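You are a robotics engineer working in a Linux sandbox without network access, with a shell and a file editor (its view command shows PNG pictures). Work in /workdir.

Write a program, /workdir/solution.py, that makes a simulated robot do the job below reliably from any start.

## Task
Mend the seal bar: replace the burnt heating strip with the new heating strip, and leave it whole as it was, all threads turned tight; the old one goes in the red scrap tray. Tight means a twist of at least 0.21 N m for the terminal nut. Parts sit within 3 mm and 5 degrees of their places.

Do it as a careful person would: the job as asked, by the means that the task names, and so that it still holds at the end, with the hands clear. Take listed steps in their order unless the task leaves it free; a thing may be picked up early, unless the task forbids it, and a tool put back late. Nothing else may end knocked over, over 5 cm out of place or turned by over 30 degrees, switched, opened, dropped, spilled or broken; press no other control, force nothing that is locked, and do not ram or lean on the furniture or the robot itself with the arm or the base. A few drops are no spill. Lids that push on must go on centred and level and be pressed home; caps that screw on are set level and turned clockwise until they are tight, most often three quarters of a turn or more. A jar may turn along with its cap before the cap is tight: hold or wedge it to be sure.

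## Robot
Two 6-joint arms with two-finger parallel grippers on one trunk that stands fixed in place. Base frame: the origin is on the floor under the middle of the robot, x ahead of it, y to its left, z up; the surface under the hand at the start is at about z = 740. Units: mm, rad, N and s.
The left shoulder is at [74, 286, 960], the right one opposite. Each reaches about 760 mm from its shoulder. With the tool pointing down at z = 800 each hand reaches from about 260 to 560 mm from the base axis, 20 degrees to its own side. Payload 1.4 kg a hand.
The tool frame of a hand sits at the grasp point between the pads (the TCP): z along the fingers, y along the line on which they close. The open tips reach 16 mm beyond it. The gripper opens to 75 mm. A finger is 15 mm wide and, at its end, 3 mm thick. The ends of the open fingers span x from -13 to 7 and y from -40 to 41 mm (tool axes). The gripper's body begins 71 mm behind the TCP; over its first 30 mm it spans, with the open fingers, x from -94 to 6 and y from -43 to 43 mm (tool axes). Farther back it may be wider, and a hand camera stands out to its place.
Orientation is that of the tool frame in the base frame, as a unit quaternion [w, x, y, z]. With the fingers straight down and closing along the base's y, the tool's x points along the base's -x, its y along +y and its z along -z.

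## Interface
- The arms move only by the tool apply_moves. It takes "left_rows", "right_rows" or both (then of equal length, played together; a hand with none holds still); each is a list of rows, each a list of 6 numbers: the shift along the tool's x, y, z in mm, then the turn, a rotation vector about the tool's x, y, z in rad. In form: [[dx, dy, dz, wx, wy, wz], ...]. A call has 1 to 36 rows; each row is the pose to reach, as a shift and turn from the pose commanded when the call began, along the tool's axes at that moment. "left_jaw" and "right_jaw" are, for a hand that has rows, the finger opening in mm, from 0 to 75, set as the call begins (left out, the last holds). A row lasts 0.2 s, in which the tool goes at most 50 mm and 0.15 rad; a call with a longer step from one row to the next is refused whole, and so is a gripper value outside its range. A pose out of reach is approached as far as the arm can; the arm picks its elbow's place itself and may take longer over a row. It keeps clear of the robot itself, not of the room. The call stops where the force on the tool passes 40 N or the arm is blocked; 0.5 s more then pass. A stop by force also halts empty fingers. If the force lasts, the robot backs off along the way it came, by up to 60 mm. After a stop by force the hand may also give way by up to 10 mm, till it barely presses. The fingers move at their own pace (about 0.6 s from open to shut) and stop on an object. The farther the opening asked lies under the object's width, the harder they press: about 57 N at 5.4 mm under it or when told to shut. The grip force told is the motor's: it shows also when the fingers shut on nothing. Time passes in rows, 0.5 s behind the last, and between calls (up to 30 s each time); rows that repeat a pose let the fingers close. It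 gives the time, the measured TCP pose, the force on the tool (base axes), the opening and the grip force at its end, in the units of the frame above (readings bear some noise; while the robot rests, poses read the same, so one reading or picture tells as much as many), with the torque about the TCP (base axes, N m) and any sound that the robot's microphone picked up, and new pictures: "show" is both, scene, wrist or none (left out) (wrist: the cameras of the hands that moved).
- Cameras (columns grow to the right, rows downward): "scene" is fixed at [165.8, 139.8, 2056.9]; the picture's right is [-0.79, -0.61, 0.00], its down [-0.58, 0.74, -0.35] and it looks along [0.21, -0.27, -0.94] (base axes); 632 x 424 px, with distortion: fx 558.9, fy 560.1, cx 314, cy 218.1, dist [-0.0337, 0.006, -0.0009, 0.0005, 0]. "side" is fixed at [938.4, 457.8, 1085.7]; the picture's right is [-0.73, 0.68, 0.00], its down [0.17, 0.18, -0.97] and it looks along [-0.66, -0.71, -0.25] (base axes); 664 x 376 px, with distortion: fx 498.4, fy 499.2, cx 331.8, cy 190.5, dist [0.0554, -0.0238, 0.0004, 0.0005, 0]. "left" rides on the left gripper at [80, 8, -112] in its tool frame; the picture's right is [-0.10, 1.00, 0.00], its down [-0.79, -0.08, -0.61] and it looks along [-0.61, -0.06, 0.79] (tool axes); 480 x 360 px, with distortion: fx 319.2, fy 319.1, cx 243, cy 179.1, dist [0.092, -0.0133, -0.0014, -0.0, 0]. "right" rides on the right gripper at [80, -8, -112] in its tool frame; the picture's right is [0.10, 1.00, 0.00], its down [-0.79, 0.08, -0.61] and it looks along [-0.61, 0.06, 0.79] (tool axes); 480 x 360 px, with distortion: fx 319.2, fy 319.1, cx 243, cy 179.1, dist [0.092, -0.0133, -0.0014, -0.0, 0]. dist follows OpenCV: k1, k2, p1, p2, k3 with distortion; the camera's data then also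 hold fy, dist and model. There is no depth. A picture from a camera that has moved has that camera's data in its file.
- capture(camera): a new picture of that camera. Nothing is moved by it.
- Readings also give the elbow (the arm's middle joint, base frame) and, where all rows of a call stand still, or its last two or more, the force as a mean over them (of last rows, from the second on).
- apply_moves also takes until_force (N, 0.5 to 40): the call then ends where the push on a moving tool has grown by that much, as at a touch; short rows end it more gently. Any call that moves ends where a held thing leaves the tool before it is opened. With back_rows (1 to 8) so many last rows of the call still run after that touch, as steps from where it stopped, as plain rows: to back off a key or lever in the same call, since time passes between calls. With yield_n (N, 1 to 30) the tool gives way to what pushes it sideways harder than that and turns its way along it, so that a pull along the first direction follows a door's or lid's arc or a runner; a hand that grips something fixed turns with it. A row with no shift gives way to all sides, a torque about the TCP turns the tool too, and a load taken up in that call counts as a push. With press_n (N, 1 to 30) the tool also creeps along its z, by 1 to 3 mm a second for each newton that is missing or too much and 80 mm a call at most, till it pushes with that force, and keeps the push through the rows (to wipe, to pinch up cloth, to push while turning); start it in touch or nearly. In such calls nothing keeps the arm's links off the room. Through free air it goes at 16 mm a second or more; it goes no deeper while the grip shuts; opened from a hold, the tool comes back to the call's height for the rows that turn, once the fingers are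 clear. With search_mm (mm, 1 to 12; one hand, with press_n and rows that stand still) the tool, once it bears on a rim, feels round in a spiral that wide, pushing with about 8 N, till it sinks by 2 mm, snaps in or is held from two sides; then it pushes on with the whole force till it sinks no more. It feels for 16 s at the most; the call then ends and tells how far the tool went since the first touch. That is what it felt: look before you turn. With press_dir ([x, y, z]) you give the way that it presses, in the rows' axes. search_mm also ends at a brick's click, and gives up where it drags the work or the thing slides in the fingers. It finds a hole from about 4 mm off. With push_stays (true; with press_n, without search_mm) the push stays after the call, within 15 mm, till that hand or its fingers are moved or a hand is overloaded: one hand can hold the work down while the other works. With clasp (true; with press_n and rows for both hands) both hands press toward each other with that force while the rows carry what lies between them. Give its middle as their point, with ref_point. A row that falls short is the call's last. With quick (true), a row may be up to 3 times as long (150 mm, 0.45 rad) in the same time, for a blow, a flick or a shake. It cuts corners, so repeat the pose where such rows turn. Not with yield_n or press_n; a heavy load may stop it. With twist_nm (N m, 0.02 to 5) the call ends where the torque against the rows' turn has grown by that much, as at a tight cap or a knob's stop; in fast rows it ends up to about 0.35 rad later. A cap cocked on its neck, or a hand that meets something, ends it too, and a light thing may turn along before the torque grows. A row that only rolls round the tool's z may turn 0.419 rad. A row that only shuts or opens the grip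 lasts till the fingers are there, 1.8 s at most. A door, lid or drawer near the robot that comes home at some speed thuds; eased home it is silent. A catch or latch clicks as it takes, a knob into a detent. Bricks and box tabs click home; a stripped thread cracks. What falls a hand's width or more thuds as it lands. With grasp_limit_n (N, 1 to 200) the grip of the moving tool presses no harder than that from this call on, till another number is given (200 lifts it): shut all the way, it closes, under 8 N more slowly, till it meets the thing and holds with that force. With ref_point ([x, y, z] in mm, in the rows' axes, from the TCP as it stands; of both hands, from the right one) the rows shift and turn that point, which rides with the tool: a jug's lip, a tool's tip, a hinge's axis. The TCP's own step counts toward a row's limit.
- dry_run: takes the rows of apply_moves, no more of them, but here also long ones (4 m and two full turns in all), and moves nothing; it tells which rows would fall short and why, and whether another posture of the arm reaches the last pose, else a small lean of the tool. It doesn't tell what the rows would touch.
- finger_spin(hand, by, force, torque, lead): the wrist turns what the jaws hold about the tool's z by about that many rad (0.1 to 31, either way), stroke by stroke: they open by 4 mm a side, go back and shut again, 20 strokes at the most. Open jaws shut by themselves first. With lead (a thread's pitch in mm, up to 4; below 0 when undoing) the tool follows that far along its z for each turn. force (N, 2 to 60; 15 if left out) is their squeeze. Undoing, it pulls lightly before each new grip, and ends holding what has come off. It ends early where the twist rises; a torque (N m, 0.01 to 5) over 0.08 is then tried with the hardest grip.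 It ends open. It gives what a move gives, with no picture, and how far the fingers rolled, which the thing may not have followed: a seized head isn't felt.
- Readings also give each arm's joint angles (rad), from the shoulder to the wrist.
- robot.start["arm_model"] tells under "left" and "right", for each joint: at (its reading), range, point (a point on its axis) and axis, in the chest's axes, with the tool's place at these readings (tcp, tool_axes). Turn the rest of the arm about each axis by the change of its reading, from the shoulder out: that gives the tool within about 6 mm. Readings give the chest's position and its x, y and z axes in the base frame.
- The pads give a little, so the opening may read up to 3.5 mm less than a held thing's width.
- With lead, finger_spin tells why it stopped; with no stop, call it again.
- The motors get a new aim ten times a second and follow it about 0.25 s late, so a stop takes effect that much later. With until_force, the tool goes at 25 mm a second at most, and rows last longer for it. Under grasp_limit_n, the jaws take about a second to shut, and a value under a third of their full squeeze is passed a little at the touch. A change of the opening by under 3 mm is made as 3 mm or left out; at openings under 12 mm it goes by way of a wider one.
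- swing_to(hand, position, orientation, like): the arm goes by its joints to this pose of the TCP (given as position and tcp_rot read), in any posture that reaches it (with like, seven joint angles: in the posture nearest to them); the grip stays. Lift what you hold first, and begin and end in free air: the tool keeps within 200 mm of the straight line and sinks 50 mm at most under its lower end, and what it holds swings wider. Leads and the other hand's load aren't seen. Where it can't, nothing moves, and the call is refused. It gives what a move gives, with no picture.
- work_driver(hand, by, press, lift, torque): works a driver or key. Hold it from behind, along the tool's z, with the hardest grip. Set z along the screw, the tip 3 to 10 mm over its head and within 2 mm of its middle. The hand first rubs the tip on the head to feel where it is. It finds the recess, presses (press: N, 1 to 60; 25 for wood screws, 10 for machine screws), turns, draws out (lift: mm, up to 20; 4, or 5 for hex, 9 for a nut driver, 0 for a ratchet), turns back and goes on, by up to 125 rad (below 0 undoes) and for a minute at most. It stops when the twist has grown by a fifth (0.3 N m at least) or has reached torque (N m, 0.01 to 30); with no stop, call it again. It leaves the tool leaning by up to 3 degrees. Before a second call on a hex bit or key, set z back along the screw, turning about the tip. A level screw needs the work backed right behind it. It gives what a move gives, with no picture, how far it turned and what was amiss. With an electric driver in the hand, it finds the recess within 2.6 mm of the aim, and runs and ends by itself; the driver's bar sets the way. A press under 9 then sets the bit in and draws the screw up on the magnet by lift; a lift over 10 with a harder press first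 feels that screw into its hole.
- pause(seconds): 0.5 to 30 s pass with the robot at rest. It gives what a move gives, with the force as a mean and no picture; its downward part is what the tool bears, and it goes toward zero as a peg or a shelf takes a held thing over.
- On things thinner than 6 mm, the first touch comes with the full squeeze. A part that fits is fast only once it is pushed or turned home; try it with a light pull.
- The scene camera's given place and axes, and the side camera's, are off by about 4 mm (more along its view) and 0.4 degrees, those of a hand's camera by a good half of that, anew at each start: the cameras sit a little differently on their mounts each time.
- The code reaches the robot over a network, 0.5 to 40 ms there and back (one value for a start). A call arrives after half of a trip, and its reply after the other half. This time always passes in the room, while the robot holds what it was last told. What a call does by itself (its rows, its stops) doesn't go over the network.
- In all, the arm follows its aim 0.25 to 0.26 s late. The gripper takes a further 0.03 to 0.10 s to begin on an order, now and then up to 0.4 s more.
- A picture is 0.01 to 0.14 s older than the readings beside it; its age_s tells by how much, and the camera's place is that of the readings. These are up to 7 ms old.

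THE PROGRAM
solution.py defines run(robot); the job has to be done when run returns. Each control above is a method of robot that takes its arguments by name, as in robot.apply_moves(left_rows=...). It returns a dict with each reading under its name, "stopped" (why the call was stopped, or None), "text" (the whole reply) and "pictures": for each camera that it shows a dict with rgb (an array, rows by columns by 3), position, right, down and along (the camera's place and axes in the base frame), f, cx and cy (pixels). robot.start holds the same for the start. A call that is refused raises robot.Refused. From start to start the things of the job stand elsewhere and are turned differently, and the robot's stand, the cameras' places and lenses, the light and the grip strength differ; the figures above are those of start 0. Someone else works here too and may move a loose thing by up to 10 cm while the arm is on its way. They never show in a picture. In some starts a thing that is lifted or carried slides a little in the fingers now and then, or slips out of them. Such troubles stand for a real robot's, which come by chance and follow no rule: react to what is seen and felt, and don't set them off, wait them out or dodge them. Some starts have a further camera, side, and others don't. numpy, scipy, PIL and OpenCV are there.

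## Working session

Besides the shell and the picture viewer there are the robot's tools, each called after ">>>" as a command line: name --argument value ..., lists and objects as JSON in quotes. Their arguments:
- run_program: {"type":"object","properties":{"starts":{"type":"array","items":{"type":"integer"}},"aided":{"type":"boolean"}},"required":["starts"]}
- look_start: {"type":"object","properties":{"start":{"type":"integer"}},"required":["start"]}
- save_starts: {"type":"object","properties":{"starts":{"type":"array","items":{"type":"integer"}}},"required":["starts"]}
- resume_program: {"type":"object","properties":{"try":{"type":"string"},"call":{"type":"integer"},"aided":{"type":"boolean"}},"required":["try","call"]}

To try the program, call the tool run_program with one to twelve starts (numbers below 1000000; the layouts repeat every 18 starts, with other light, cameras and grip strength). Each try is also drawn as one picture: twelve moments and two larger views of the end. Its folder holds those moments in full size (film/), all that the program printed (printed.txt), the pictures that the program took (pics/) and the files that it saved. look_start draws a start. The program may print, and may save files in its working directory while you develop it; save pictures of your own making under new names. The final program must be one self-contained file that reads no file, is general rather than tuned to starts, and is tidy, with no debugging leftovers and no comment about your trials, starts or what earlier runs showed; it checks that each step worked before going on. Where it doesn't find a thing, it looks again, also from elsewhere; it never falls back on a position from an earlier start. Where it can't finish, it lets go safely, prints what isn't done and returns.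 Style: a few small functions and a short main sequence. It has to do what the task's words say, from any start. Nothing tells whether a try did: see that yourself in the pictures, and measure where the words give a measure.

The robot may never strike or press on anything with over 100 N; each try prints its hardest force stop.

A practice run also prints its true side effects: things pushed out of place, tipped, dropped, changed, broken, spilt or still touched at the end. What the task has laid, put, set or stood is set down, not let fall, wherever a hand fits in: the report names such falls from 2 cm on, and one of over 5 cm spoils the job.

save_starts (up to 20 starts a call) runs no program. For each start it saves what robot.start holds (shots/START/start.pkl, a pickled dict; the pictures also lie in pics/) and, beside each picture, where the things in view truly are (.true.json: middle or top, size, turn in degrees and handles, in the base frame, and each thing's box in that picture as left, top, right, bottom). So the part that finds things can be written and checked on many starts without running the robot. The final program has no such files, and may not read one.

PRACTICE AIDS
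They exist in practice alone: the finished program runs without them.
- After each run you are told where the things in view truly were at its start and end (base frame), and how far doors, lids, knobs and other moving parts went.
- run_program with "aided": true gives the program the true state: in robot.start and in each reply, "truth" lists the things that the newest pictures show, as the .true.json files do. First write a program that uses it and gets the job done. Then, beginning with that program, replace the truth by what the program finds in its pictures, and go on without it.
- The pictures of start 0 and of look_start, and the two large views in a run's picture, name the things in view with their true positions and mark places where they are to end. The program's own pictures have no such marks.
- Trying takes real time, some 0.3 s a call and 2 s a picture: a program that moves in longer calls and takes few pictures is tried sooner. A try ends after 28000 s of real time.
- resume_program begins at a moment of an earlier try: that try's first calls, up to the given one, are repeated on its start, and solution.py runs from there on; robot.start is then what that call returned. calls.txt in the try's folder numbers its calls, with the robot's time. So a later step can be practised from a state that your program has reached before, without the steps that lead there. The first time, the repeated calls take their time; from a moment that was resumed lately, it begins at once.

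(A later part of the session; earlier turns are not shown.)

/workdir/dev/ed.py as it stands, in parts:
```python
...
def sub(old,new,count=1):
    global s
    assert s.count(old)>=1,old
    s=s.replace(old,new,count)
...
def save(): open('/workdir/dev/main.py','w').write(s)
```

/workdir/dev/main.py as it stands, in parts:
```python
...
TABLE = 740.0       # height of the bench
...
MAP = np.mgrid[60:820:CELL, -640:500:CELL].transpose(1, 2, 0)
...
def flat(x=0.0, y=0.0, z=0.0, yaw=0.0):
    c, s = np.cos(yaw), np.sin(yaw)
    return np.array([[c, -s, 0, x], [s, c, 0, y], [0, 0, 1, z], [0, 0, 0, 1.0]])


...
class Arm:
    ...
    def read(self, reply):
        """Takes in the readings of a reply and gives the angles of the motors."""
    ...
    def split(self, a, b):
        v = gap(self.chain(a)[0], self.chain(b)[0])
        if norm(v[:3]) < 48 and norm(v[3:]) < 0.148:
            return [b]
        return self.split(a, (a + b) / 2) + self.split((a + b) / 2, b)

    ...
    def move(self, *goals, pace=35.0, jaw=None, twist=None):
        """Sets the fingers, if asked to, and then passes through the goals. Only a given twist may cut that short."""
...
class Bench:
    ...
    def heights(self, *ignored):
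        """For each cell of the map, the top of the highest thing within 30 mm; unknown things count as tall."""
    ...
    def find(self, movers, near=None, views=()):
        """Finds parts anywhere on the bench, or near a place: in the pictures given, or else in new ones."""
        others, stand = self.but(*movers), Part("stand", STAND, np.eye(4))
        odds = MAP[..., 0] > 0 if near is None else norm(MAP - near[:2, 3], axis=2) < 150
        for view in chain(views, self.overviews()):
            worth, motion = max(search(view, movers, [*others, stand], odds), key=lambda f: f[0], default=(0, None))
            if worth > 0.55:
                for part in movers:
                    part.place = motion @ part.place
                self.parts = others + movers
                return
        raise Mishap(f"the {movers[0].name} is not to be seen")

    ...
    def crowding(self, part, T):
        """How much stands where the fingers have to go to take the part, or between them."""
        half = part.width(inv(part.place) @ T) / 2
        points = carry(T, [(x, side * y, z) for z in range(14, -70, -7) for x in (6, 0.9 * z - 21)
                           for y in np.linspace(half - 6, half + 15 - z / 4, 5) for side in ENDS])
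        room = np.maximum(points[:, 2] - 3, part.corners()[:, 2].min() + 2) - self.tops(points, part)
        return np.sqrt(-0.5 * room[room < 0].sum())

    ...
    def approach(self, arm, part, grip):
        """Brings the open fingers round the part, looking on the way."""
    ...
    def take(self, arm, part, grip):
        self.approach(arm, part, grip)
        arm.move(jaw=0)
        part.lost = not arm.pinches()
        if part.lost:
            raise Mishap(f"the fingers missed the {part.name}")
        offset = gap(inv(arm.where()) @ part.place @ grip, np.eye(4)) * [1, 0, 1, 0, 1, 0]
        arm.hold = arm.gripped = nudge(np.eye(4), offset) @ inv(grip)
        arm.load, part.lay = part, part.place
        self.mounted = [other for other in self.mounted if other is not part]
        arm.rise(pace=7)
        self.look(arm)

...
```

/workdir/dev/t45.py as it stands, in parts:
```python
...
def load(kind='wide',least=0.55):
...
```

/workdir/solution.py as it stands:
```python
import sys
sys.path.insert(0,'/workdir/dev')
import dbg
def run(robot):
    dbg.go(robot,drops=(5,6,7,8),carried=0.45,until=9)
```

```bash
cd /workdir/dev; cat sol.sh; echo ----; cat dbg.py; echo ----; cat ed.py; echo ----; cat brief.sh; echo ----; cat t86.py; echo ---; cat t68.py; ls /workdir/runs | tail -30
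```

```text
#!/bin/bash
cat > /workdir/solution.py <<X
import sys
sys.path.insert(0,'/workdir/dev')
import dbg
def run(robot):
    dbg.go(robot$1)
X
date
----
"dev wrapper: logging, overlays, checkpoints"
import sys,time,pickle,traceback
sys.path.insert(0,'/workdir/dev')
import main
from main import *
np.set_printoptions(suppress=True,precision=1,linewidth=220)
deg=np.radians
def overlay(view, movers, others=(), k=2, gain=0.7):
    o = Outline(view, list(movers), list(others))
    im = cv2.resize((255 * (view.rgb[..., ::-1] / 255) ** gain).astype(np.uint8), None, fx=k, fy=k, interpolation=cv2.INTER_CUBIC)
    if len(o.P):
        off, found = o.measure(2.5)
        for p, d, f in zip(view.pixels(o.xy), off, found):
            cv2.circle(im, tuple(np.round(((p + .5) * k - .5) * 8).astype(int)), 8, (255, 0, 0) if f > .4 and abs(d) < 1 else (0, 0, 255), -1, cv2.LINE_AA, 3)
    return im
def six(v): return '(%.1f %.1f %.1f|%.1f %.1f %.1f)'%(*v[:3],*np.degrees(v[3:]))
def yaw_of(T): return np.degrees(np.arctan2(T[1,0],T[0,0]))
class Logged:
    def __init__(s, robot):
        s.robot, s.start, s.Refused, s.log, s.n = robot, robot.start, robot.Refused, [dict(call='start', r=robot.start,n=0)], 0
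    def __getattr__(s, name):
        if name.startswith('__'): raise AttributeError(name)
        def f(**kw):
            r = getattr(s.robot, name)(**kw); s.n += 1
            s.log.append(dict(call=name, kw=kw, r=r, n=s.n))
            odd=[k for k in r if ' ' in k and not k.startswith(('left_','right_','chest','stops so far')) and 'joints allow' not in k]
            if r.get('stopped') or odd: say('  !!',s.n,(r.get('stopped') or '').split(';')[0],[(k,r[k]) for k in odd if not k.startswith('stopped')][:4])
            return r
        return f
    def __reduce__(s): return (type(None), ())
    def truths(s,*names):
        r=[l['r'] for l in s.log if 'truth' in l['r'] and l['r'].get('pictures')]
        return [(t['name'][:9],t.get('centre'),t.get('yaw'),t.get('tilt')) for t in r[-1]['truth'] if 'centre' in t and any(n in t['name'] for n in names)] if r else ''
OUT=None;R=None;last={};FITS=[]
SOLIDS={'jig':'JIG','seal bar':'BAR','scrap tray':'TRAY','strip rest':'REST','new strip':'NEW_STRIP','burnt strip':'OLD_STRIP','cover':'COVER','end clamp':'CLAMP','terminal nut':'NUT','palm':'PALM','stand':'STAND'}
def slim(p): return (p.name+('' if p.name!='finger' else '+' if p.solids[0].corners[:,1].max()>1 else '-'),p.place.copy())
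def fat(name,place): return Part(name,main.FINGERS[1 if name[-1]=='+' else -1] if name.startswith('finger') else getattr(main,SOLIDS[name]),place)
def records(run):
    log={l['n']:l['r'] for l in pickle.load(open(f'/workdir/runs/{run}/log.pkl','rb'))}
    for f in pickle.load(open(f'/workdir/runs/{run}/fits.pkl','rb')):
        r=log[f['n']];f=dict(f)
        if not r.get('pictures'): continue
        f['view']=View(list(r['pictures'].values())[0],f['place']);f['truth']=r.get('truth');f['camera']=list(r['pictures'])[0]
        f['movers']=[fat(*p) for p in f['movers']];f['others']=[fat(*p) for p in f['others']];yield f
def say(*a):
    print(*a,file=OUT,flush=True)
def patch(cls,name):
    def deco(f):
        old=getattr(cls,name)
        setattr(cls,name,lambda *a,**k:f(old,*a,**k))
    return deco
@patch(main,'fit')
def _(old,view,movers,*a,**k):
    r=old(view,movers,*a,**k);last.setdefault('fits',[]).append((movers[0].name,r[1]))
    FITS.append(dict(n=R.n if R else 0,place=view.place.copy(),movers=[slim(p) for p in movers],others=[slim(p) for p in a[0]],args=a[1:],kw=k,result=r));return r
@patch(main,'search')
def _(old,view,movers,*a):
    rs=list(old(view,movers,*a));say('  search',movers[0].name,' | '.join('%.2f %s %.1f'%(w,(m@movers[0].place)[:3,3],yaw_of(m@movers[0].place)) for w,m in rs));return rs
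@patch(main,'likely_places')
def _(old,view,movers,odds,backdrop=None):
    rs=list(old(view,movers,odds,backdrop))
    if backdrop: say('  changes',R.n,movers[0].name,' | '.join('%.2f %s %.0f'%(w,P[:2,3],yaw_of(P)) for w,P in rs))
    return rs
@patch(Arm,'orient')
def _(old,A,*a):
    T=A.where();n=len(last.setdefault('fits',[]));r=old(A,*a)
    if any(f[1] for f in last['fits'][n:]): last['line']+=' | jig '+'/'.join('%.2f'%f[1] for f in last['fits'][n:])+(' arm'+six(gap(A.where(),T)) if r else ' unclear')
    return r
@patch(Arm,'sight')
def _(old,A,movers,others,doubt,*a):
    T=A.where();m=old(A,movers,others,doubt,*a);sh=last['fits'][-1][1];P=movers[0].place
    if sh: last['line']+=' | %s %.2f'%(movers[0].name[:9],sh)+('' if m is None else ' %.1f %.1f %.1f %.1f°'%(*gap(m@P,P)[:3],np.degrees(gap(m@P,P)[5]))+(' pitch %.1f'%np.degrees((m@P)[2,0]) if abs((m@P)[2,0])>1e-3 else ''))
    return m
@patch(Arm,'sight_load')
def _(old,A,others):
    F=flat(z=12);H=A.gripped;n=len(last['fits']);alone=last.get('line') is None
    if alone: last['line']=''
    try: old(A,others)
    finally:
        last['line']+=' | load '+'/'.join('%.2f'%f[1] for f in last['fits'][n:])+six(gap(inv(F)@A.hold@inv(H)@F,np.eye(4)))
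        if alone: say('  held',R.n,last['line']);last['line']=None;cv2.imwrite(f'ov_{R.n:03d}.jpg',overlay(A.view,[A.load],A.hand()))
@patch(Bench,'check_far_end')
def _(old,B,part):
    try: return old(B,part)
    finally:
        fs=[f for f in FITS[-2:] if f['movers'][0][0]==part.name]
        say('  far end',' | '.join('%.2f %s'%(f['result'][1],carry(inv(part.place)@f['result'][0]@part.place,(part.tail,0,0))-(part.tail,0,0)) for f in fs))
@patch(Arm,'picture')
def _(old,A):
    m=A.mount;old(A);last['view']=v=A.view
    if not A.errors.errors: say('  fingers %.2f'%last['fits'][-1][1],six(gap(A.mount,m)))
    return v
@patch(Bench,'look')
def _(old,B,A,*t,**k):
    last['line']=''
    try: return old(B,A,*t,**k)
    finally:
        if A.load:
            P=inv(B.bar.place)@A.load.place;e={'new strip':-158,'cover':-144}.get(A.load.name,0)
            if abs(P[1,3])<10: last['line']+=' at %s'%carry(P,(e,0,0))+(' far %s'%carry(P,(-e,0,0)) if e else '')
        say('  look',R.n,last['line']+'');last['line']=None;cv2.imwrite(f'ov_{R.n:03d}.jpg',overlay(last['view'],B.parts,A.hand()))
@patch(Arm,'move')
def _(old,A,*g,**k):
    try: return old(A,*g,**k)
    finally:
        r=R.log[-1]['r']
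        if VERBOSE and k.get('pace')!=4 and (k.get('pace',35)<8 or len(g)>2 or not g or VERBOSE>1) and A.side+'_opening' in r:
            say('    move',R.n,A.side[0],six(gap(A.where(),g[-1])) if g else '','F',np.array(r[A.side+'_ft_force']),'M %.2f jaw %.1f'%(A.twist,A.opening))
@patch(Bench,'plan')
def _(old,B,part,support,places):
    t=time.time();c,A,grip,turn,k=r=old(B,part,support,places);P=support.place@places[k]
    say('  plan %.1fs cost %.1f'%(time.time()-t,c),A.side,'lean %.0f'%np.degrees(np.arccos(-grip[2,2])),'grip',grip[:3,3],'to',P[:3,3],'%.0f'%yaw_of(P));return r
@patch(Bench,'face')
def _(old,B,nut,way):
    A,g=r=old(B,nut,way);say('  face',A.side,'lean %.0f'%np.degrees(np.arccos(-g[0][2,2])),len(g));return r
VERBOSE=1
def _mishap(self,*a):
    Exception.__init__(self,*a);say('  MISHAP',R.n,*a,'<'.join(f.name for f in traceback.extract_stack()[-2:-9:-1] if f.filename.endswith('main.py')))
Mishap.__init__=_mishap
@patch(Bench,'offset')
def _(old,B,part,seat):
    P=inv(B.bar.place@seat)@part.place;say('    at',old(B,part,seat),carry(P,(part.tail,0,0)) if part.tail else '');return old(B,part,seat)
def lie(P): return '%s yaw %.0f z-axis %s'%(P[:3,3],yaw_of(P),np.round(P[:3,2]*100).astype(int))
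@patch(Bench,'likeliest')
def _(old,B,A,part,*a):
    n0=len(FITS);r=old(B,A,part,*a);best={}
    for f in FITS[n0:]:
        z=f['movers'][0][1][2,:3];k='U' if z[2]>.9 else 'D' if z[2]<-.9 else 'L' if z[1]>.9 else 'R' if z[1]<-.9 else 'E' if abs(z[0])>.9 else 'T';best[k]=max(best.get(k,0),f['result'][1])
    del FITS[n0:];last['ways']=last.get('ways','')+' {'+' '.join('%s%.0f'%(k,v*100) for k,v in best.items())+'}';return r
@patch(Bench,'pin')
def _(old,B,A,part,*a):
    ways=last.pop('ways','')
    if last.get('line') is not None: return old(B,A,part,*a)
    last['line']=''
    try: return old(B,A,part,*a)
    finally:
        say('  pin',R.n,last['line'],lie(part.place),'astray'*int(part.astray),ways,R.truths(part.name[:3] if part.tail>150 else part.name[-4:]));last['line']=None
        cv2.imwrite(f'ov_{R.n:03d}.jpg',overlay(A.view,B.parts,A.hand()))
@patch(Bench,'take')
def _(old,B,A,part,grip):
    if part.fallen() and not part.tail:
        G=part.refuge[0].place@part.refuge[1];say('  tumble',A.side,'lean %.0f -> %.0f'%tuple(np.degrees(np.arcsin((P@grip)[2,0]*-1)) for P in (part.place,G)),'to',lie(G))
    return old(B,A,part,grip)
View.__getstate__=lambda v:{k:x for k,x in v.__dict__.items() if k not in ('rgb','slopes')}
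def _set(v,d): v.__dict__.update(d,rgb=d['pic']['rgb'].astype(np.float32),slopes={})
View.__setstate__=_set
def refresh(B):
    if isinstance(B.at_first[0],View): B.at_first=[B.at_first[0]]*3,B.at_first[1]
    F=Bench(type('X',(),dict(start=pickle.load(open('/workdir/shots/0/start.pkl','rb')))))
    def allparts(b): return [b.jig,b.bar,b.tray,b.rest,b.new,b.old,b.cover,*b.clamps,*b.nuts]
    for p,f in zip(allparts(B),allparts(F)): p.__dict__.update({k:v for k,v in f.__dict__.items() if k!='place' and (k not in ('lay','refuge','lost','astray','undone') or k not in p.__dict__)})
    for o,f in [(B,F),*zip(B.arms,F.arms)]: o.__dict__.update({k:v for k,v in f.__dict__.items() if k not in o.__dict__})
    B.arms[1].other,B.arms[0].other=B.arms
    return B
def go(robot,resume=None,until=None,extra=None,back=0,drops=(),carried=0.25):
    global OUT,R,DICE
    DICE=np.random.default_rng(int(sum(p['rgb'].sum() for p in robot.start.get('pictures',{}).values()))+len(drops))
    OUT=open('dbg.txt','w');R=robot=Logged(robot);first=0
    try:
        if resume:
            R.n=resume[1];first,B=pickle.load(open('/workdir/runs/%s/ck_%d.pkl'%resume,'rb'));B.robot=R;first-=back
            for A in B.arms:
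                A.robot=R
                if 'tucked' in A.__dict__: A.aside=0 if A.__dict__.pop('tucked') else None
            refresh(B)
        else: B=Bench(R)
        steps=steps_of(B)
        for k in range(first,until or len(steps)):
            name,step,*parts=steps[k];say('STEP',k,name,'n=%d t=%.0f'%(R.n,R.log[-1]['r'].get('t',0)))
            last['drop']=k in drops and ('carry' if DICE.random()<carried else 'rise')
            B.persist(step,*parts)
            say('  truth',R.truths('heating','cover','end clamp','terminal'))
            for A in B.arms: A.view=None
            pickle.dump((k+1,B),open(f'ck_{R.n}.pkl','wb'))
        if extra: extra(B)
        else: B.withdraw()
        say('DONE')
    except Exception as e:
        say(traceback.format_exc());print('FAILED',repr(e))
    finally:
        pickle.dump(R.log,open('log.pkl','wb'));pickle.dump(FITS,open('fits.pkl','wb'))
TRACE=0
def trace(A,what):
    if TRACE:
        r=R.capture(camera=A.side);cv2.imwrite(f'tr_{R.n:03d}.jpg',r['pictures'][A.side]['rgb'][...,::-1])
        say('    trace',R.n,what,'tip z %.1f'%carry(A.where(),(0,0,14.7))[2],R.truths('end clamp','terminal'))
@patch(Bench,'stroke')
def _(old,B,A,*a,**k):
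    r=old(B,A,*a,**k);trace(A,'stroke');return r
@patch(Bench,'swing_back')
def _(old,B,A,*a,**k):
    r=old(B,A,*a,**k);trace(A,'back');return r
@patch(Bench,'creep')
def _(old,B,A,*a,**k):
    r=old(B,A,*a,**k)
    if r: trace(A,'crept')
    return r

def touch(B):
    "how deep are the fingertips truly"
    nut=B.nuts[0]
    for A in B.arms:
        for lean in deg([0,30]):
            H=B.heights()
            c=[(A.strain(T,H)+min(abs(norm(s[:2,3]-e[:2])-80)+abs(gap(s,flat(yaw=np.arctan2(*(e-s[:3,3])[1::-1])))[5])*60 for e in carry(B.bar.place,[(-140,0,0),(140,0,0)]))/20,T) for s in B.spots(nut) if norm(s[:2,3]-B.bar.place[:2,3])<260 for T in [s@pinch((0,0,0),0,lean)]]
            cost,T=min(c,key=lambda x:x[0])
            if cost>4: continue
            B.use(A,T[:3,3]);A.goto(up(T,110),jaw=30);B.look(A);A.goto(up(T,25));B.look(A)
            zs=[]
            for z in (8,6,4,2,0,-2,-4,-6):
                A.move(up(T,z),pace=2);zs.append(carry(A.where(),(-1.2+6.1*lean,0,14.7))[2]-TABLE)
            B.look(A)
            say('TOUCH',A.side,'lean %.0f'%np.degrees(lean),np.array(zs),'seen',np.array([min(p.corners()[:,2]) for p in A.hand()[:2]])-TABLE,'F',R.log[-2]['r'][A.side+'_ft_force'])
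            A.rise()
    B.withdraw()

def drop(A):
    last['drop']=None;P=A.load.place
    for jaw in (A.opening+3.5,0): A.read(R.apply_moves(**{A.side+'_rows':[[0]*6],A.side+'_jaw':float(jaw)}))
    R.pause(seconds=2);R.capture(camera='scene')
    say('  DROP',A.load.name,'at',P[:3,3],'->',R.truths(A.load.name[:3] if A.load.tail>150 else A.load.name[-4:]));raise Mishap('dropped')
@patch(Arm,'rise')
def _(old,A,**k):
    if A.load and last.get('drop')=='rise':
        A.move(up(A.where(),DICE.uniform(28,50)),pace=7);drop(A)
    return old(A,**k)
@patch(Arm,'goto')
def _(old,A,*g,**k):
    if A.load and last.get('drop')=='carry':
        path=A.track(g,20);A.send(A.led(path[:int(DICE.uniform(0,1)*len(path))+1]));drop(A)
    return old(A,*g,**k)
----
"tiny editing helpers for main.py"
s=open('/workdir/dev/main.py').read()
def sub(old,new,count=1):
    global s
    assert s.count(old)>=1,old
    s=s.replace(old,new,count)
def between(a,b,new):
    global s
    i=s.index(a);j=s.index(b,i) if b else len(s)
    s=s[:i]+new+s[j:]
def save(): open('/workdir/dev/main.py','w').write(s)
----
#!/bin/bash
# brief.sh RUN from_call to_call [width]
awk -v a=$2 -v b=$3 '{for(i=2;i<=2;i++) if($i~/^[0-9]+$/ && $1!="STEP") n=$i} n>=a&&n<=b' /workdir/runs/$1/dbg.txt | grep -v -E '^  (!!|truth)' | sed -E -e 's/ \| jig [0-9./]+ arm\(([^|]*)\|[^)]*\)/ J(\1)/; s/ \| seal bar [^|]*//; s/; the commanded pose is now the measured one//; s/\(the readings are from after the stop\)//' -e "s/\('[a-z -]+', /(/g; s/\.0([],)])/\1/g; s/, /,/g; s/ +/ /g" | cut -c1-${4:-200}
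----
"survey on logged overviews and saved starts"
import sys,glob,json,os,importlib,pickle,time
import numpy as np,cv2
from multiprocessing import Pool
M=importlib.import_module(sys.argv[1])
def pic(f):
    p=json.load(open(f[:-4]+'.json'));p['rgb']=cv2.imread(f)[...,::-1].copy();return p
NAMES={'jig':'non-stick cover','scrap tray':'scrap','new strip':'new heating strip','strip rest':'strip rest'}
TR={}
for f in glob.glob('/workdir/shots/*/pics/*.true.json'):
    L=int(f.split('/')[3])%18
    js=json.load(open(f))
    for t in js if isinstance(js,list) else js['things']:
        c=t.get('centre') or t.get('middle') or t.get('top')
        if c: TR[L,t['name']]=c
def one(d):
    n=int(d.split('start')[-1].split('/')[-1]);fs=sorted(glob.glob(d+'/pics/*scene.png'));fs=fs[1:4] or fs
    if not fs: return
    B=M.Bench(type('X',(),dict(start=pickle.load(open('/workdir/shots/0/start.pkl','rb')))))
    views=[M.View(pic(f)) for f in fs];B.overviews=lambda:iter(views);out=[];s0=M.search.__dict__.get('old',M.search)
    def search(view,movers,*a):
        rs=sorted(s0(view,movers,*a),key=lambda r:-r[0]);c=TR[n%18,NAMES[movers[0].name]]
        es=[np.linalg.norm((m@movers[0].place)[:2,3]-c[:2]) for w,m in rs]
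        good=max([w for (w,m),e in zip(rs,es) if e<28],default=0);bad=max([w for (w,m),e in zip(rs,es) if e>=28],default=0)
        out.append('%s%2.0f/%2.0f(%d)%s'%(movers[0].name[-4:].strip()[0],good*100,bad*100,es[0] if es else -1,'!' if bad>=good or good<.6 else ' '));return rs
    search.old=s0;M.search=search;t=time.time()
    try: B.survey()
    except M.Mishap as e: out=out[:5]+['FAIL']
    return '%5d tilt%2.0f %2.0fs '%(n,np.degrees(np.arccos(-views[0].place[2,2])),time.time()-t)+' '.join(out)
if __name__=='__main__':
    with Pool(2) as p:
        for o in p.imap(one,[d for g in sys.argv[2:] for d in sorted(glob.glob('/workdir/'+g))]):
            if o: print(o,flush=True)
---
from t51 import *
import os
from multiprocessing import Pool
dbg.OUT=open('/dev/null','w');dbg.R=type('X',(),dict(n=0))
def ck(run,k):
    for f in glob.glob(f'/workdir/runs/{run}/ck_*.pkl'):
        kk,B=pickle.load(open(f,'rb'))
        if kk==k: return refresh(B)
def two(run):
    B=ck(run,1);B.arms=ck(run,9).arms;rng=np.random.default_rng(1)
    def transfer(part,support,places):
        H=B.heights(part);c,A,g,turn,k=B.plan(part,support,places);T=part.place@turn@g;t=A.effort(T,H)+B.crowding(part,T)
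        part.place=support.place@places[k];B.mounted=[p for p in B.mounted if p is not part]
        info.append((c,t,'%s%s%.0f:%.1f'%(A.side[0],'x'*int(abs(g[0,1])>.5),np.degrees(np.arcsin(-g[2,0])),c)))
    info=[];B.transfer=transfer
    for p in B.nuts+B.clamps+[B.cover]: B.park(p)
    B.old.place=B.tray.place
    B.refit(B.new);B.refit(B.cover)
    out=[run+' '+' '.join(i[2] for i in info)]
    for part in B.clamps+B.nuts:
        home=part.place;res=[];bad=[]
        H=B.heights(part);free=distance_transform_edt(H>TABLE)*CELL<12
        for t in range(200):
            a=rng.uniform(0,6.3);d=rng.uniform(50,100)*(t>0)
            P=flat(d*np.cos(a),d*np.sin(a))@home@flat(yaw=rng.uniform(-.5,.5)*(t>0))
            if not all(free[cell_of(p)] for p in carry(P,[(0,0,0),(10,0,0)])): continue
            part.place=P;info=[]
            try:
                B.refit(part);res.append('%d'%min(9,info[0][1])+'r'*(len(info)>1))
                if info[0][0]>8: bad.append('(%d %d %d)'%(*P[:2,3],yaw_of(P))+'>'.join(i[2] for i in info))
            except Mishap: res.append('X');bad.append('(%d %d %d)X'%(*P[:2,3],yaw_of(P)))
            if len(res)>=(12 if part in B.clamps else 5): break
        out.append('  %s %s %4.0f %s %s'%(part.name[-4:],home[:2,3].round(),yaw_of(home),''.join(res),' '.join(bad)))
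        part.place=B.bar.place@part.seat;B.mounted.append(part)
    return '\n'.join(out)
if __name__=='__main__':
    with Pool(2) as p:
        for o in p.imap(two,[os.path.basename(d) for d in sorted(glob.glob('/workdir/runs/%s_*'%sys.argv[1]))]): print(o,flush=True)
054_start551
054_start552
054_start555
054_start556
055_start900
055_start901
055_start902
055_start905
055_start906
055_start908
055_start910
055_start911
055_start913
055_start914
055_start915
055_start917
056_start558
056_start559
056_start560
056_start562
056_start563
056_start564
056_start568
056_start570
056_start571
056_start572
056_start573
056_start574
c1
replay
```

```bash
cd /workdir/dev; python - <<'E'
from ed import *
sub("odds = MAP[..., 0] > 0 if near is None else","odds = self.heights(*movers) < TABLE + 30 if near is None else")
sub('"""Finds parts anywhere on the bench, or near a place:','"""Finds parts anywhere beside the bar, or near a place:')
save()
E
for r in 056_start562 056_start571; do echo == $r; awk '/^STEP/{k=$2} /MISHAP|DROP/{print k,$0}' ../runs/$r/dbg.txt | cut -c1-200; done; n=$(grep -n "DROP new" ../runs/056_start562/dbg.txt | cut -d: -f1); sed -n "$n,+45p" ../runs/056_start562/dbg.txt | cut -c1-220
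```

```text
== 056_start562
5   DROP cover at [ 367.6 -132.8  798.8] -> [('non-stick', [367.0, -134.0, 775.0], -135.0, 0)]
5   MISHAP 184 dropped take<transfer
6   DROP burnt strip at [ 370.1 -134.3  807.5] -> [('burnt hea', [369.0, -135.0, 778.0], -135.0, 0)]
6   MISHAP 214 dropped take<transfer
7   DROP new strip at [ 412.6 -157.8  830.7] -> [('new heati', [414.0, -159.0, 742.0], -135.0, 0)]
7   MISHAP 249 dropped travel<thread<transfer<deliver
7   MISHAP 264 the fingers missed the new strip take<transfer<deliver<refit<persist
7   MISHAP 282 the fingers missed the new strip take<transfer<deliver<refit<persist
7   MISHAP 297 stopped in row 1 (right hand): the force on the tool passed its limit at 40 N (the readings are from after the stop); the commanded pose is now the measured one move<take<transfer
7   MISHAP 305 the fingers missed the new strip take<transfer<deliver<refit<persist
7   MISHAP 314 the new strip is not seen at its place pin<examine<track_down<retrieve<deliver
7   MISHAP 319 neither arm can move the new strip plan<cost<deliver<refit<persist
7   MISHAP 325 the fingers missed the new strip take<transfer<deliver<refit<persist
7   MISHAP 341 the fingers missed the new strip take<transfer<deliver<refit<persist
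7   MISHAP 350 the new strip is not seen at its place pin<examine<track_down<retrieve<deliver
7   MISHAP 367 the fingers missed the new strip take<transfer<deliver<refit<persist
7   MISHAP 367 giving up after 8 attempts persist
== 056_start571
5   DROP cover at [ 486.7 -174.8  828.8] -> []
5   MISHAP 189 dropped travel<put<transfer<park
5   MISHAP 197 the cover lies the wrong way up retrieve<transfer<park<persist
5   MISHAP 208 the cover lies the wrong way up retrieve<transfer<park<persist
6   DROP burnt strip at [ 392.8 -118.3  828.8] -> [('burnt hea', [382.0, -120.0, 744.0], -131.0, 2)]
6   MISHAP 246 dropped travel<put<transfer<deliver
6   MISHAP 261 the fingers missed the burnt strip take<transfer<deliver<scrap<persist
6   MISHAP 283 the fingers missed the burnt strip take<transfer<deliver<scrap<persist
6   MISHAP 307 stopped in row 3 (right hand): the held thing left the tool; the commanded pose is now the measured one move<goto<put
7   DROP new strip at [ 474.8 -165.4  830.9] -> [('new heati', [477.0, -175.0, 742.0], -136.0, 180)]
7   MISHAP 349 dropped travel<thread<transfer<deliver
7   MISHAP 363 the fingers missed the new strip take<transfer<deliver<refit<persist
7   MISHAP 381 the fingers missed the new strip take<transfer<deliver<refit<persist
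7   MISHAP 391 neither arm can move the new strip plan<cost<deliver<refit<persist
7   MISHAP 397 the fingers missed the new strip take<transfer<deliver<refit<persist
7   MISHAP 407 neither arm can move the new strip plan<cost<deliver<refit<persist
7   MISHAP 413 the fingers missed the new strip take<transfer<deliver<refit<persist
7   MISHAP 422 neither arm can move the new strip plan<cost<deliver<refit<persist
7   MISHAP 429 the fingers missed the new strip take<transfer<deliver<refit<persist
7   MISHAP 438 neither arm can move the new strip plan<cost<deliver<refit<persist
7   MISHAP 444 the fingers missed the new strip take<transfer<deliver<refit<persist
7   MISHAP 453 neither arm can move the new strip plan<cost<deliver<refit<persist
7   MISHAP 459 the fingers missed the new strip take<transfer<deliver<refit<persist
7   MISHAP 459 giving up after 8 attempts persist
  DROP new strip at [ 412.6 -157.8  830.7] -> [('new heati', [414.0, -159.0, 742.0], -135.0, 0)]
  MISHAP 249 dropped travel<thread<transfer<deliver
    move 250 r  F [ 1.9 -0.2 -0.6] M 0.03 jaw 44.6
  changes 253 new strip 0.80 [ 414. -157.] 45 | 0.50 [ 438. -175.] 54 | 0.49 [ 396. -133.] 34 | 0.46 [ 438. -136.] 45
  look 256  | jig 0.80/0.81 arm(-0.1 0.1 -0.1|-0.1 0.0 0.0) | seal bar 0.77 -0.3 0.5 0.0 -0.1°
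  pin 256  | new strip 0.93 0.1 -0.0 0.0 -0.0° [ 414.3 -159.3  740. ] yaw 45 z-axis [  0   0 100]   {U93} [('new heati', [414.0, -159.0, 742.0], -135.0, 0)]
  look 258  | jig 0.79/0.82 arm(0.1 0.4 -0.0|-0.0 -0.0 0.1) | seal bar 0.75 -0.2 0.3 0.0 -0.2°
  pin 258  | new strip 0.92 0.0 0.0 0.0 0.0° [ 414.4 -159.4  740. ] yaw 45 z-axis [  0   0 100]   {U92} [('new heati', [414.0, -159.0, 742.0], -135.0, 0)]
  plan 0.3s cost 2.6 right lean 0 grip [-135.2    0.     9.7] to [ 368.7 -134.3  776. ] 45
  plan 0.2s cost 2.6 right lean 0 grip [-135.2    0.     9.7] to [ 368.7 -134.3  776. ] 45
  look 260  | jig 0.88/0.89 arm(0.0 -0.3 0.2|-0.0 -0.0 -0.1) | seal bar 0.83 0.0 0.3 0.0 -0.2° | new strip 0.93 -0.3 0.5 0.0 0.2°
  look 262  | jig 0.77/0.78 arm(0.1 0.5 0.4|-0.0 -0.1 0.0) | seal bar 0.71 0.2 -0.0 0.0 -0.3° | new strip 0.88 0.1 -0.2 0.0 0.1°
    move 263 r (-2.1 -0.7 10.1|0.1 0.4 -0.3) F [-0.9  1.1 11.9] M -0.05 jaw 29.7
    move 264 r  F [-1.9  1.2 13.4] M 0.02 jaw 0.0
  MISHAP 264 the fingers missed the new strip take<transfer<deliver<refit<persist
    move 265 r  F [ 0.  -2.7 10.6] M -0.01 jaw 44.4
  changes 268 new strip 0.81 [ 414. -154.] 45 | 0.49 [ 393. -130.] 34 | 0.48 [ 375. -154.] 43 | 0.47 [ 438. -172.] 56
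  fingers 0.87 (-0.1 0.0 0.1|-0.0 0.0 0.0)
  look 271  | jig 0.85/0.85 arm(3.4 -3.7 -2.6|4.2 0.1 -4.0) | seal bar 0.86 -0.1 0.0 0.0 -0.1°
  look 273  | jig 0.87/0.87 arm(-5.8 4.8 2.3|-0.8 -0.3 -0.4) | seal bar 0.87 -0.1 0.1 0.0 -0.1°
  pin 273  | new strip 0.74 0.1 -0.2 0.0 -0.0° [ 411.3 -155.9  740. ] yaw 45 z-axis [  0   0 100]   {U76} [('new heati', [411.0, -156.0, 742.0], -135.0, 0)]
  look 275  | jig 0.86/0.86 arm(-1.3 -1.4 0.1|-0.2 0.4 -0.4) | seal bar 0.85 0.4 0.2 0.0 0.0°
  pin 275  | new strip 0.80 0.0 -0.1 0.0 0.1° [ 411.6 -156.   740. ] yaw 45 z-axis [  0   0 100]   {U80} [('new heati', [411.0, -156.0, 742.0], -135.0, 0)]
  plan 0.2s cost 3.4 right lean 0 grip [-135.2    0.     9.7] to [ 369.3 -134.5  776. ] 45
  plan 0.2s cost 3.7 right lean 0 grip [-135.2    0.     9.7] to [ 369.3 -134.5  776. ] 45
  look 278  | jig 0.90/0.91 arm(2.1 0.2 -0.1|0.2 0.1 0.1) | seal bar 0.84 0.3 0.2 0.0 -0.0° | new strip 0.94 0.1 -0.1 0.0 -0.2°
  look 280  | jig 0.74/0.74/0.74 arm(0.3 0.3 -0.1|-0.1 0.1 -0.1) | seal bar 0.66 0.4 -0.1 0.0 -0.2° | new strip 0.87 -0.2 -0.3 0.0 -0.1°
    move 281 r (-4.9 -1.4 9.2|-0.3 0.8 -0.1) F [-3.7  1.2 11.5] M 0.04 jaw 29.9
    move 282 r  F [ 0.1  1.4 11.9] M 0.00 jaw 0.0
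  MISHAP 282 the fingers missed the new strip take<transfer<deliver<refit<persist
    move 283 r  F [ 1.7 -0.9 11.6] M -0.02 jaw 44.9
  changes 286 new strip 0.81 [ 414. -154.] 45 | 0.50 [ 372. -157.] 43 | 0.49 [ 393. -130.] 34 | 0.47 [ 348. -181.] 45
  look 289  | jig 0.69/0.70/0.71 arm(-0.1 -0.4 0.0|-0.1 -0.1 -0.2) | seal bar 0.62 1.0 -0.2 0.0 0.1°
  pin 289  | new strip 0.90 0.3 0.2 0.0 -0.0° [ 411.8 -155.4  740. ] yaw 45 z-axis [  0   0 100]   {U90} [('new heati', [411.0, -156.0, 742.0], -135.0, 0)]
  look 291  | jig 0.74/0.76/0.74 arm(0.6 -0.6 -0.0|0.3 0.1 0.1) | seal bar 0.68 0.5 -0.1 0.0 -0.1°
  pin 291  | new strip 0.91 0.1 -0.1 0.0 -0.0° [ 412.2 -157.   740. ] yaw 45 z-axis [  0   0 100]   {U92} [('new heati', [411.0, -156.0, 742.0], -135.0, 0)]
  plan 0.7s cost 3.9 right lean 0 grip [-135.2    0.     9.7] to [ 369.5 -134.8  776. ] 45
  plan 0.7s cost 4.4 right lean 0 grip [-135.2    0.     9.7] to [ 369.5 -134.8  776. ] 45
  look 293  | jig 0.89/0.89 arm(0.1 -0.3 -0.2|0.0 0.0 -0.1) | seal bar 0.83 0.3 0.0 0.0 -0.0° | new strip 0.91 -0.7 0.9 0.0 0.3°
  look 295  | jig 0.71/0.72/0.72 arm(0.1 0.1 -0.0|-0.0 0.0 -0.1) | seal bar 0.64 0.4 -0.1 0.0 -0.1° | new strip 0.85 -0.1 -0.2 0.0 -0.1°
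    move 296 r (-2.9 -1.6 9.3|-0.6 1.0 -0.2) F [-2.6 -2.5 11.4] M 0.07 jaw 30.1
  !! 297 stopped in row 1 (right hand): the force on the tool passed its limit at 40 N (the readings are from after the stop) []
  MISHAP 297 stopped in row 1 (right hand): the force on the tool passed its limit at 40 N (the readings are from after the stop); the commanded pose is now the measured one move<take<transfer
    move 297 r  F [1.7 0.9 0.5] M -0.01 jaw 19.3
    move 298 r  F [ 1.3 -0.1  0.8] M -0.05 jaw 45.3
  plan 0.3s cost 5.0 right lean 0 grip [-135.2    0.     9.7] to [ 369.3 -134.8  776. ] 45
```

```bash
cd /workdir/runs; for r in 056_*; do awk -v r=$r '/^STEP/{k=$2} /DROP cover/{print substr(r,10),k,$0; getline; print "      ",$2}' $r/dbg.txt | paste - - | sed -E 's/ +/ /g; s/\.0([],)])/\1/g' | cut -c1-150; done; for r in 559 570 560 563 564 574; do echo $r $(ls 056_start$r | grep ck_ | sed 's/ck_//; s/.pkl//' | sort -n | tail -2); grep -E "pin [0-9]+ +\| cover" 056_start$r/dbg.txt | sed -n '1p;$p' | sed -E 's/ +/ /g; s/\.0([],)])/\1/g' | cut -c1-220; done; python - <<'E'
import pickle
s=pickle.load(open('/workdir/shots/0/start.pkl','rb'))
print(s['arm_model']['right']['range'])
E
```

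```text
558 5 DROP cover at [ 448.2 -212.3 807. ] -> [('non-stick', [440, -207, 775], -135, 0)]	 186
558 8 DROP cover at [ 527.2 -246. 830.3] -> [('non-stick', [522, -247, 762], -129, 0)]	 295
559 5 DROP cover at [448.2 -67.1 807.5] -> [('non-stick', [455, -85, 755], -136, 90)]	 192
560 5 DROP cover at [ 445.6 -197.1 833. ] -> [('non-stick', [450, -207, 764], -133, 11)]	 192
560 8 DROP cover at [ 468.5 -231.8 796.6] -> [('non-stick', [414, -182, 757], -143, 178)]	 316
562 5 DROP cover at [ 367.6 -132.8 798.8] -> [('non-stick', [367, -134, 775], -135, 0)]	 184
563 5 DROP cover at [431.5 103.1 830.3] -> [('non-stick', [397, 105, 750], -91, 169)]	 196
563 8 DROP cover at [491.9 90.1 798.3] -> [('non-stick', [498, 93, 762], -91, 180)]	 313
564 5 DROP cover at [ 561.7 -241.5 835.1] -> [('non-stick', [578, -258, 762], -125, 0)]	 222
564 8 DROP cover at [ 540.6 -188.2 831.4] -> [('non-stick', [535, -184, 751], -137, 90)]	 337
570 5 DROP cover at [ 549.6 -133.6 824.1] -> [('non-stick', [561, -144, 788], -137, 46)]	 196
571 5 DROP cover at [ 486.7 -174.8 828.8] -> []	 189
572 5 DROP cover at [495.7 -91.6 829.3] -> [('non-stick', [477, -75, 750], -136, 11)]	 189
572 8 DROP cover at [ 512.9 -101.2 829.6] -> [('non-stick', [502, -95, 757], -133, 4)]	 325
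573 5 DROP cover at [ 468.8 -481.7 823.8] -> [('non-stick', [465, -479, 748], -135, 0)]	 194
573 8 DROP cover at [ 448.6 -519.9 777.7] -> [('non-stick', [459, -527, 748], -130, 0)]	 307
574 5 DROP cover at [ 369. -204.7 799.8] -> [('non-stick', [370, -206, 775], -135, 0)]	 185
574 8 DROP cover at [ 456.6 -236.4 828.9] -> [('non-stick', [430, -208, 748], -135, 180)]	 344
559 163 180
 pin 209 | cover 0.89 -0.4 -0.2 0.1 0.5° pitch -0.3 [461.4 -87.3 773.5] yaw 49 z-axis [-74 64 -21] astray {U74 L66 R77 D54} {U77 R89 L75 D65} [('non-stick', [456, -85, 755], -135, 90)]
 pin 272 | cover 0.74 -1.0 -0.4 2.3 0.1° pitch -1.7 [451.3 -83.7 761.6] yaw 45 z-axis [ 69 -69 20] astray {U61 L55 R52 D43} {L75 U60 R66 D52} [('non-stick', [456, -85, 755], -135, 90)]
570 160 180
 pin 202 | cover 0.35 0.8 0.4 0.0 -0.2° [ 585.7 -136.5 750.9] yaw 47 z-axis [-74 68 0] {U27 L27 R40 D32} {U35 R47 L46 D31} [('non-stick', [561, -144, 788], -137, 46)]
 pin 279 | cover 0.76 -2.6 -1.2 0.9 -0.2° pitch -8.4 [ 566.2 -134.1 776.6] yaw 43 z-axis [ 57 -45 69] astray {U18 L17 R13 D16} {L76 U39 R26 D46} [('non-stick', [561, -144, 788], -137, 46)]
560 259 305
 pin 198 | cover 0.77 -4.6 -3.4 4.6 0.2° pitch 7.0 [ 441.6 -217.5 768.5] yaw 50 z-axis [-28 9 96] astray {U55 L58 R46 D61} {U71 D56 L59 R65} [('non-stick', [450, -207, 764], -133, 11)]
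 pin 474 | cover 0.73 1.3 -0.2 0.0 0.1° [ 443. -178.2 754. ] yaw 40 z-axis [ 0 0 100] {U72 L55 R59 D58} {U80 L64 R77 D59} [('non-stick', [438, -178, 762], -140, 180)]
563 253 302
 pin 202 | cover 0.84 -0.4 0.0 0.3 -0.0° pitch -0.5 [400.6 97.8 740.1] yaw 89 z-axis [12 1 99] astray {U64 L63 R75 D67} {U87 R77 L63 D84} [('non-stick', [397, 105, 750], -91, 169)]
 pin 437 | cover 0.91 10.0 -5.6 0.0 -0.3° [541.8 87.8 750.9] yaw 87 z-axis [-100 5 0] {U64 L53 R65 D48} [('non-stick', [528, 94, 751], -93, 90)]
564 279 324
 pin 228 | cover 0.70 1.1 0.1 0.0 -0.0° [ 575.7 -256.2 754. ] yaw 55 z-axis [ 0 0 100] {U69 L35 R48 D49} {U70 L42 R47 D50} [('non-stick', [578, -258, 762], -125, 0)]
 pin 395 | cover 0.72 0.1 0.1 0.0 0.0° [ 537.3 -186.7 750.9] yaw 43 z-axis [-69 73 0] {U48 L71 R72 D52} [('non-stick', [535, -184, 751], -137, 90)]
574 285 331
 pin 350 | cover 0.84 -0.2 0.2 0.0 0.1° [ 430.2 -207.5 756. ] yaw 45 z-axis [ 0 0 -100] {U74 L76 R63 D83} {U82 D84 L78 R71} [('non-stick', [430, -208, 748], -135, 180)]
 pin 489 | cover 0.79 -0.8 -1.0 -0.1 -1.0° pitch -7.2 [ 429.1 -204. 750.6] yaw 40 z-axis [-27 48 83] astray {U60 L60 R65 D62} {U78 R76 L74 D74} [('non-stick', [439, -202, 750], -134, 169)]
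[[-2.58309, 3.01942], [-1.53589, 2.05949], [0.0, 0.0], [0.03491, 3.05433], [-1.53589, 1.53589], [0.03491, 3.10669], [-2.05949, 2.05949]]
```

```bash
cd /workdir/dev; cat mont.py; ls ../runs/056_start560/pics | sed -n '1,3p'; cat > t87.py <<'E'
"crops of cover pictures at pins, with truth"
import sys,re,glob,pickle,cv2,numpy as np
out=[]
for r in sorted(glob.glob('/workdir/runs/056_*')):
    txt=open(r+'/dbg.txt').read()
    pins=[(int(m[0]),m[1]) for m in re.findall(r'pin (\d+) +\| cover.*?\[\(\'non-stick\', (.*?)\)\]',txt)]
    if not pins: continue
    log={l['n']:l['r'] for l in pickle.load(open(r+'/log.pkl','rb'))}
    for n,t in pins[:1]+pins[-1:]:
        im=list(log[n]['pictures'].values())[0]['rgb'][...,::-1].copy()
        cv2.putText(im,'%s n%d tilt %s'%(r[-3:],n,t.split(',')[-1]),(5,20),0,0.6,(0,255,255),2);out.append(cv2.resize(im,(400,300)))
out=out[:16]
while len(out)%4: out.append(out[0]*0)
cv2.imwrite('/workdir/view/covers.jpg',np.vstack([np.hstack(out[i:i+4]) for i in range(0,len(out),4)]))
E
python t87.py
```

```text
import sys,cv2,numpy as np
def mont(files,out,cols=3,w=None,labels=None):
    ims=[cv2.imread(f) if isinstance(f,str) else f for f in files]
    if w: ims=[cv2.resize(i,(w,int(i.shape[0]*w/i.shape[1])),interpolation=cv2.INTER_CUBIC if w>i.shape[1] else cv2.INTER_AREA) for i in ims]
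    H=max(i.shape[0] for i in ims);W=max(i.shape[1] for i in ims)
    rows=(len(ims)+cols-1)//cols
    M=np.zeros((rows*H,cols*W,3),np.uint8)
    for k,i in enumerate(ims):
        r,c=divmod(k,cols); M[r*H:r*H+i.shape[0],c*W:c*W+i.shape[1]]=i
        l=labels[k] if labels else (files[k][-30:] if isinstance(files[k],str) else str(k))
        cv2.putText(M,l,(c*W+3,r*H+14),0,0.45,(0,255,255),1)
    cv2.imwrite(out,M)
if __name__=='__main__':
    mont(sys.argv[4:],sys.argv[1],int(sys.argv[2]),int(sys.argv[3]) or None)
000_left.json
000_left.png
000_right.json
```

View /workdir/view/covers.jpg

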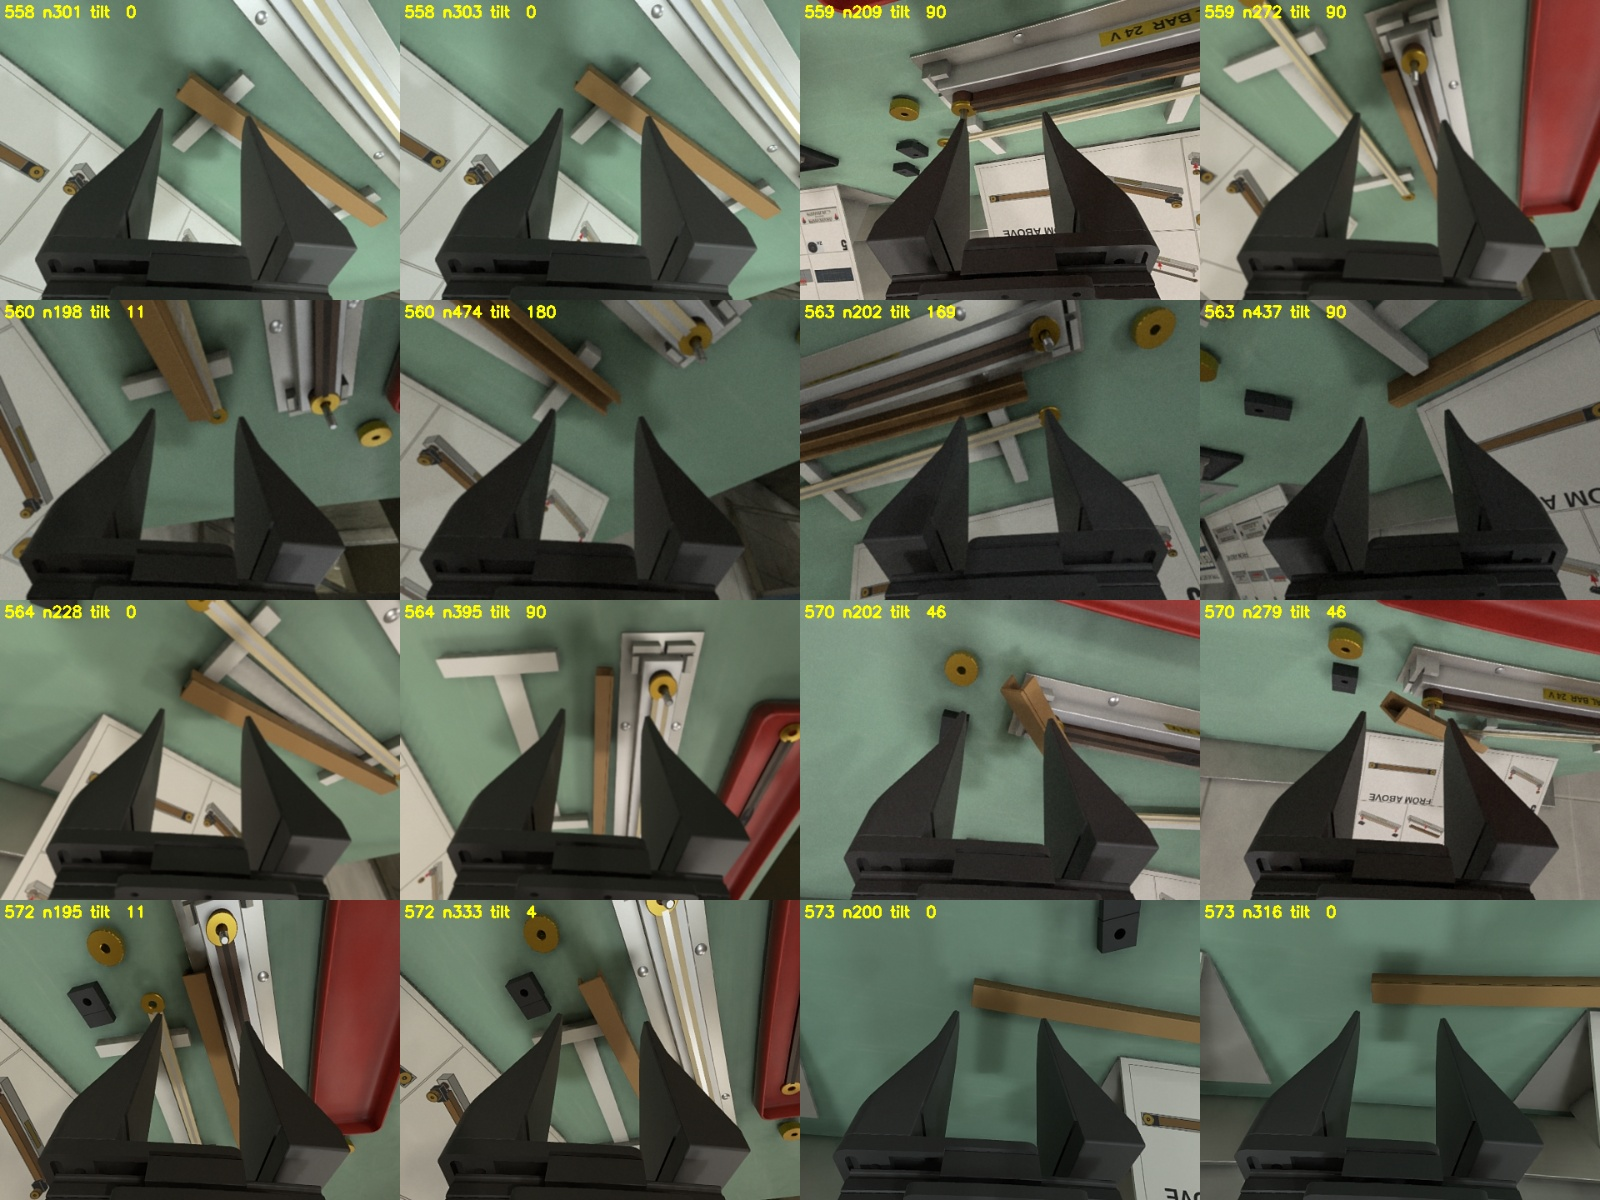

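```bash
cd /workdir/dev; python - <<'E'
from ed import *
sub("""        self.approach(arm, part, grip)
        arm.move(jaw=0)
        part.lost""","""        self.approach(arm, part, grip)
        if part not in self.mounted and self.crowding(part, part.place @ grip):    # a finger may stand on something
            arm.move(*[part.place @ grip @ flat(y=y) for y in (3, -3, 0)], pace=1.5, jaw=arm.width + 6)
        arm.move(jaw=0)
        part.lost""")
save()
E
./sol.sh ",drops=(6,7),carried=0.6"
```

```text
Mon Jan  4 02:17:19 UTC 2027
```

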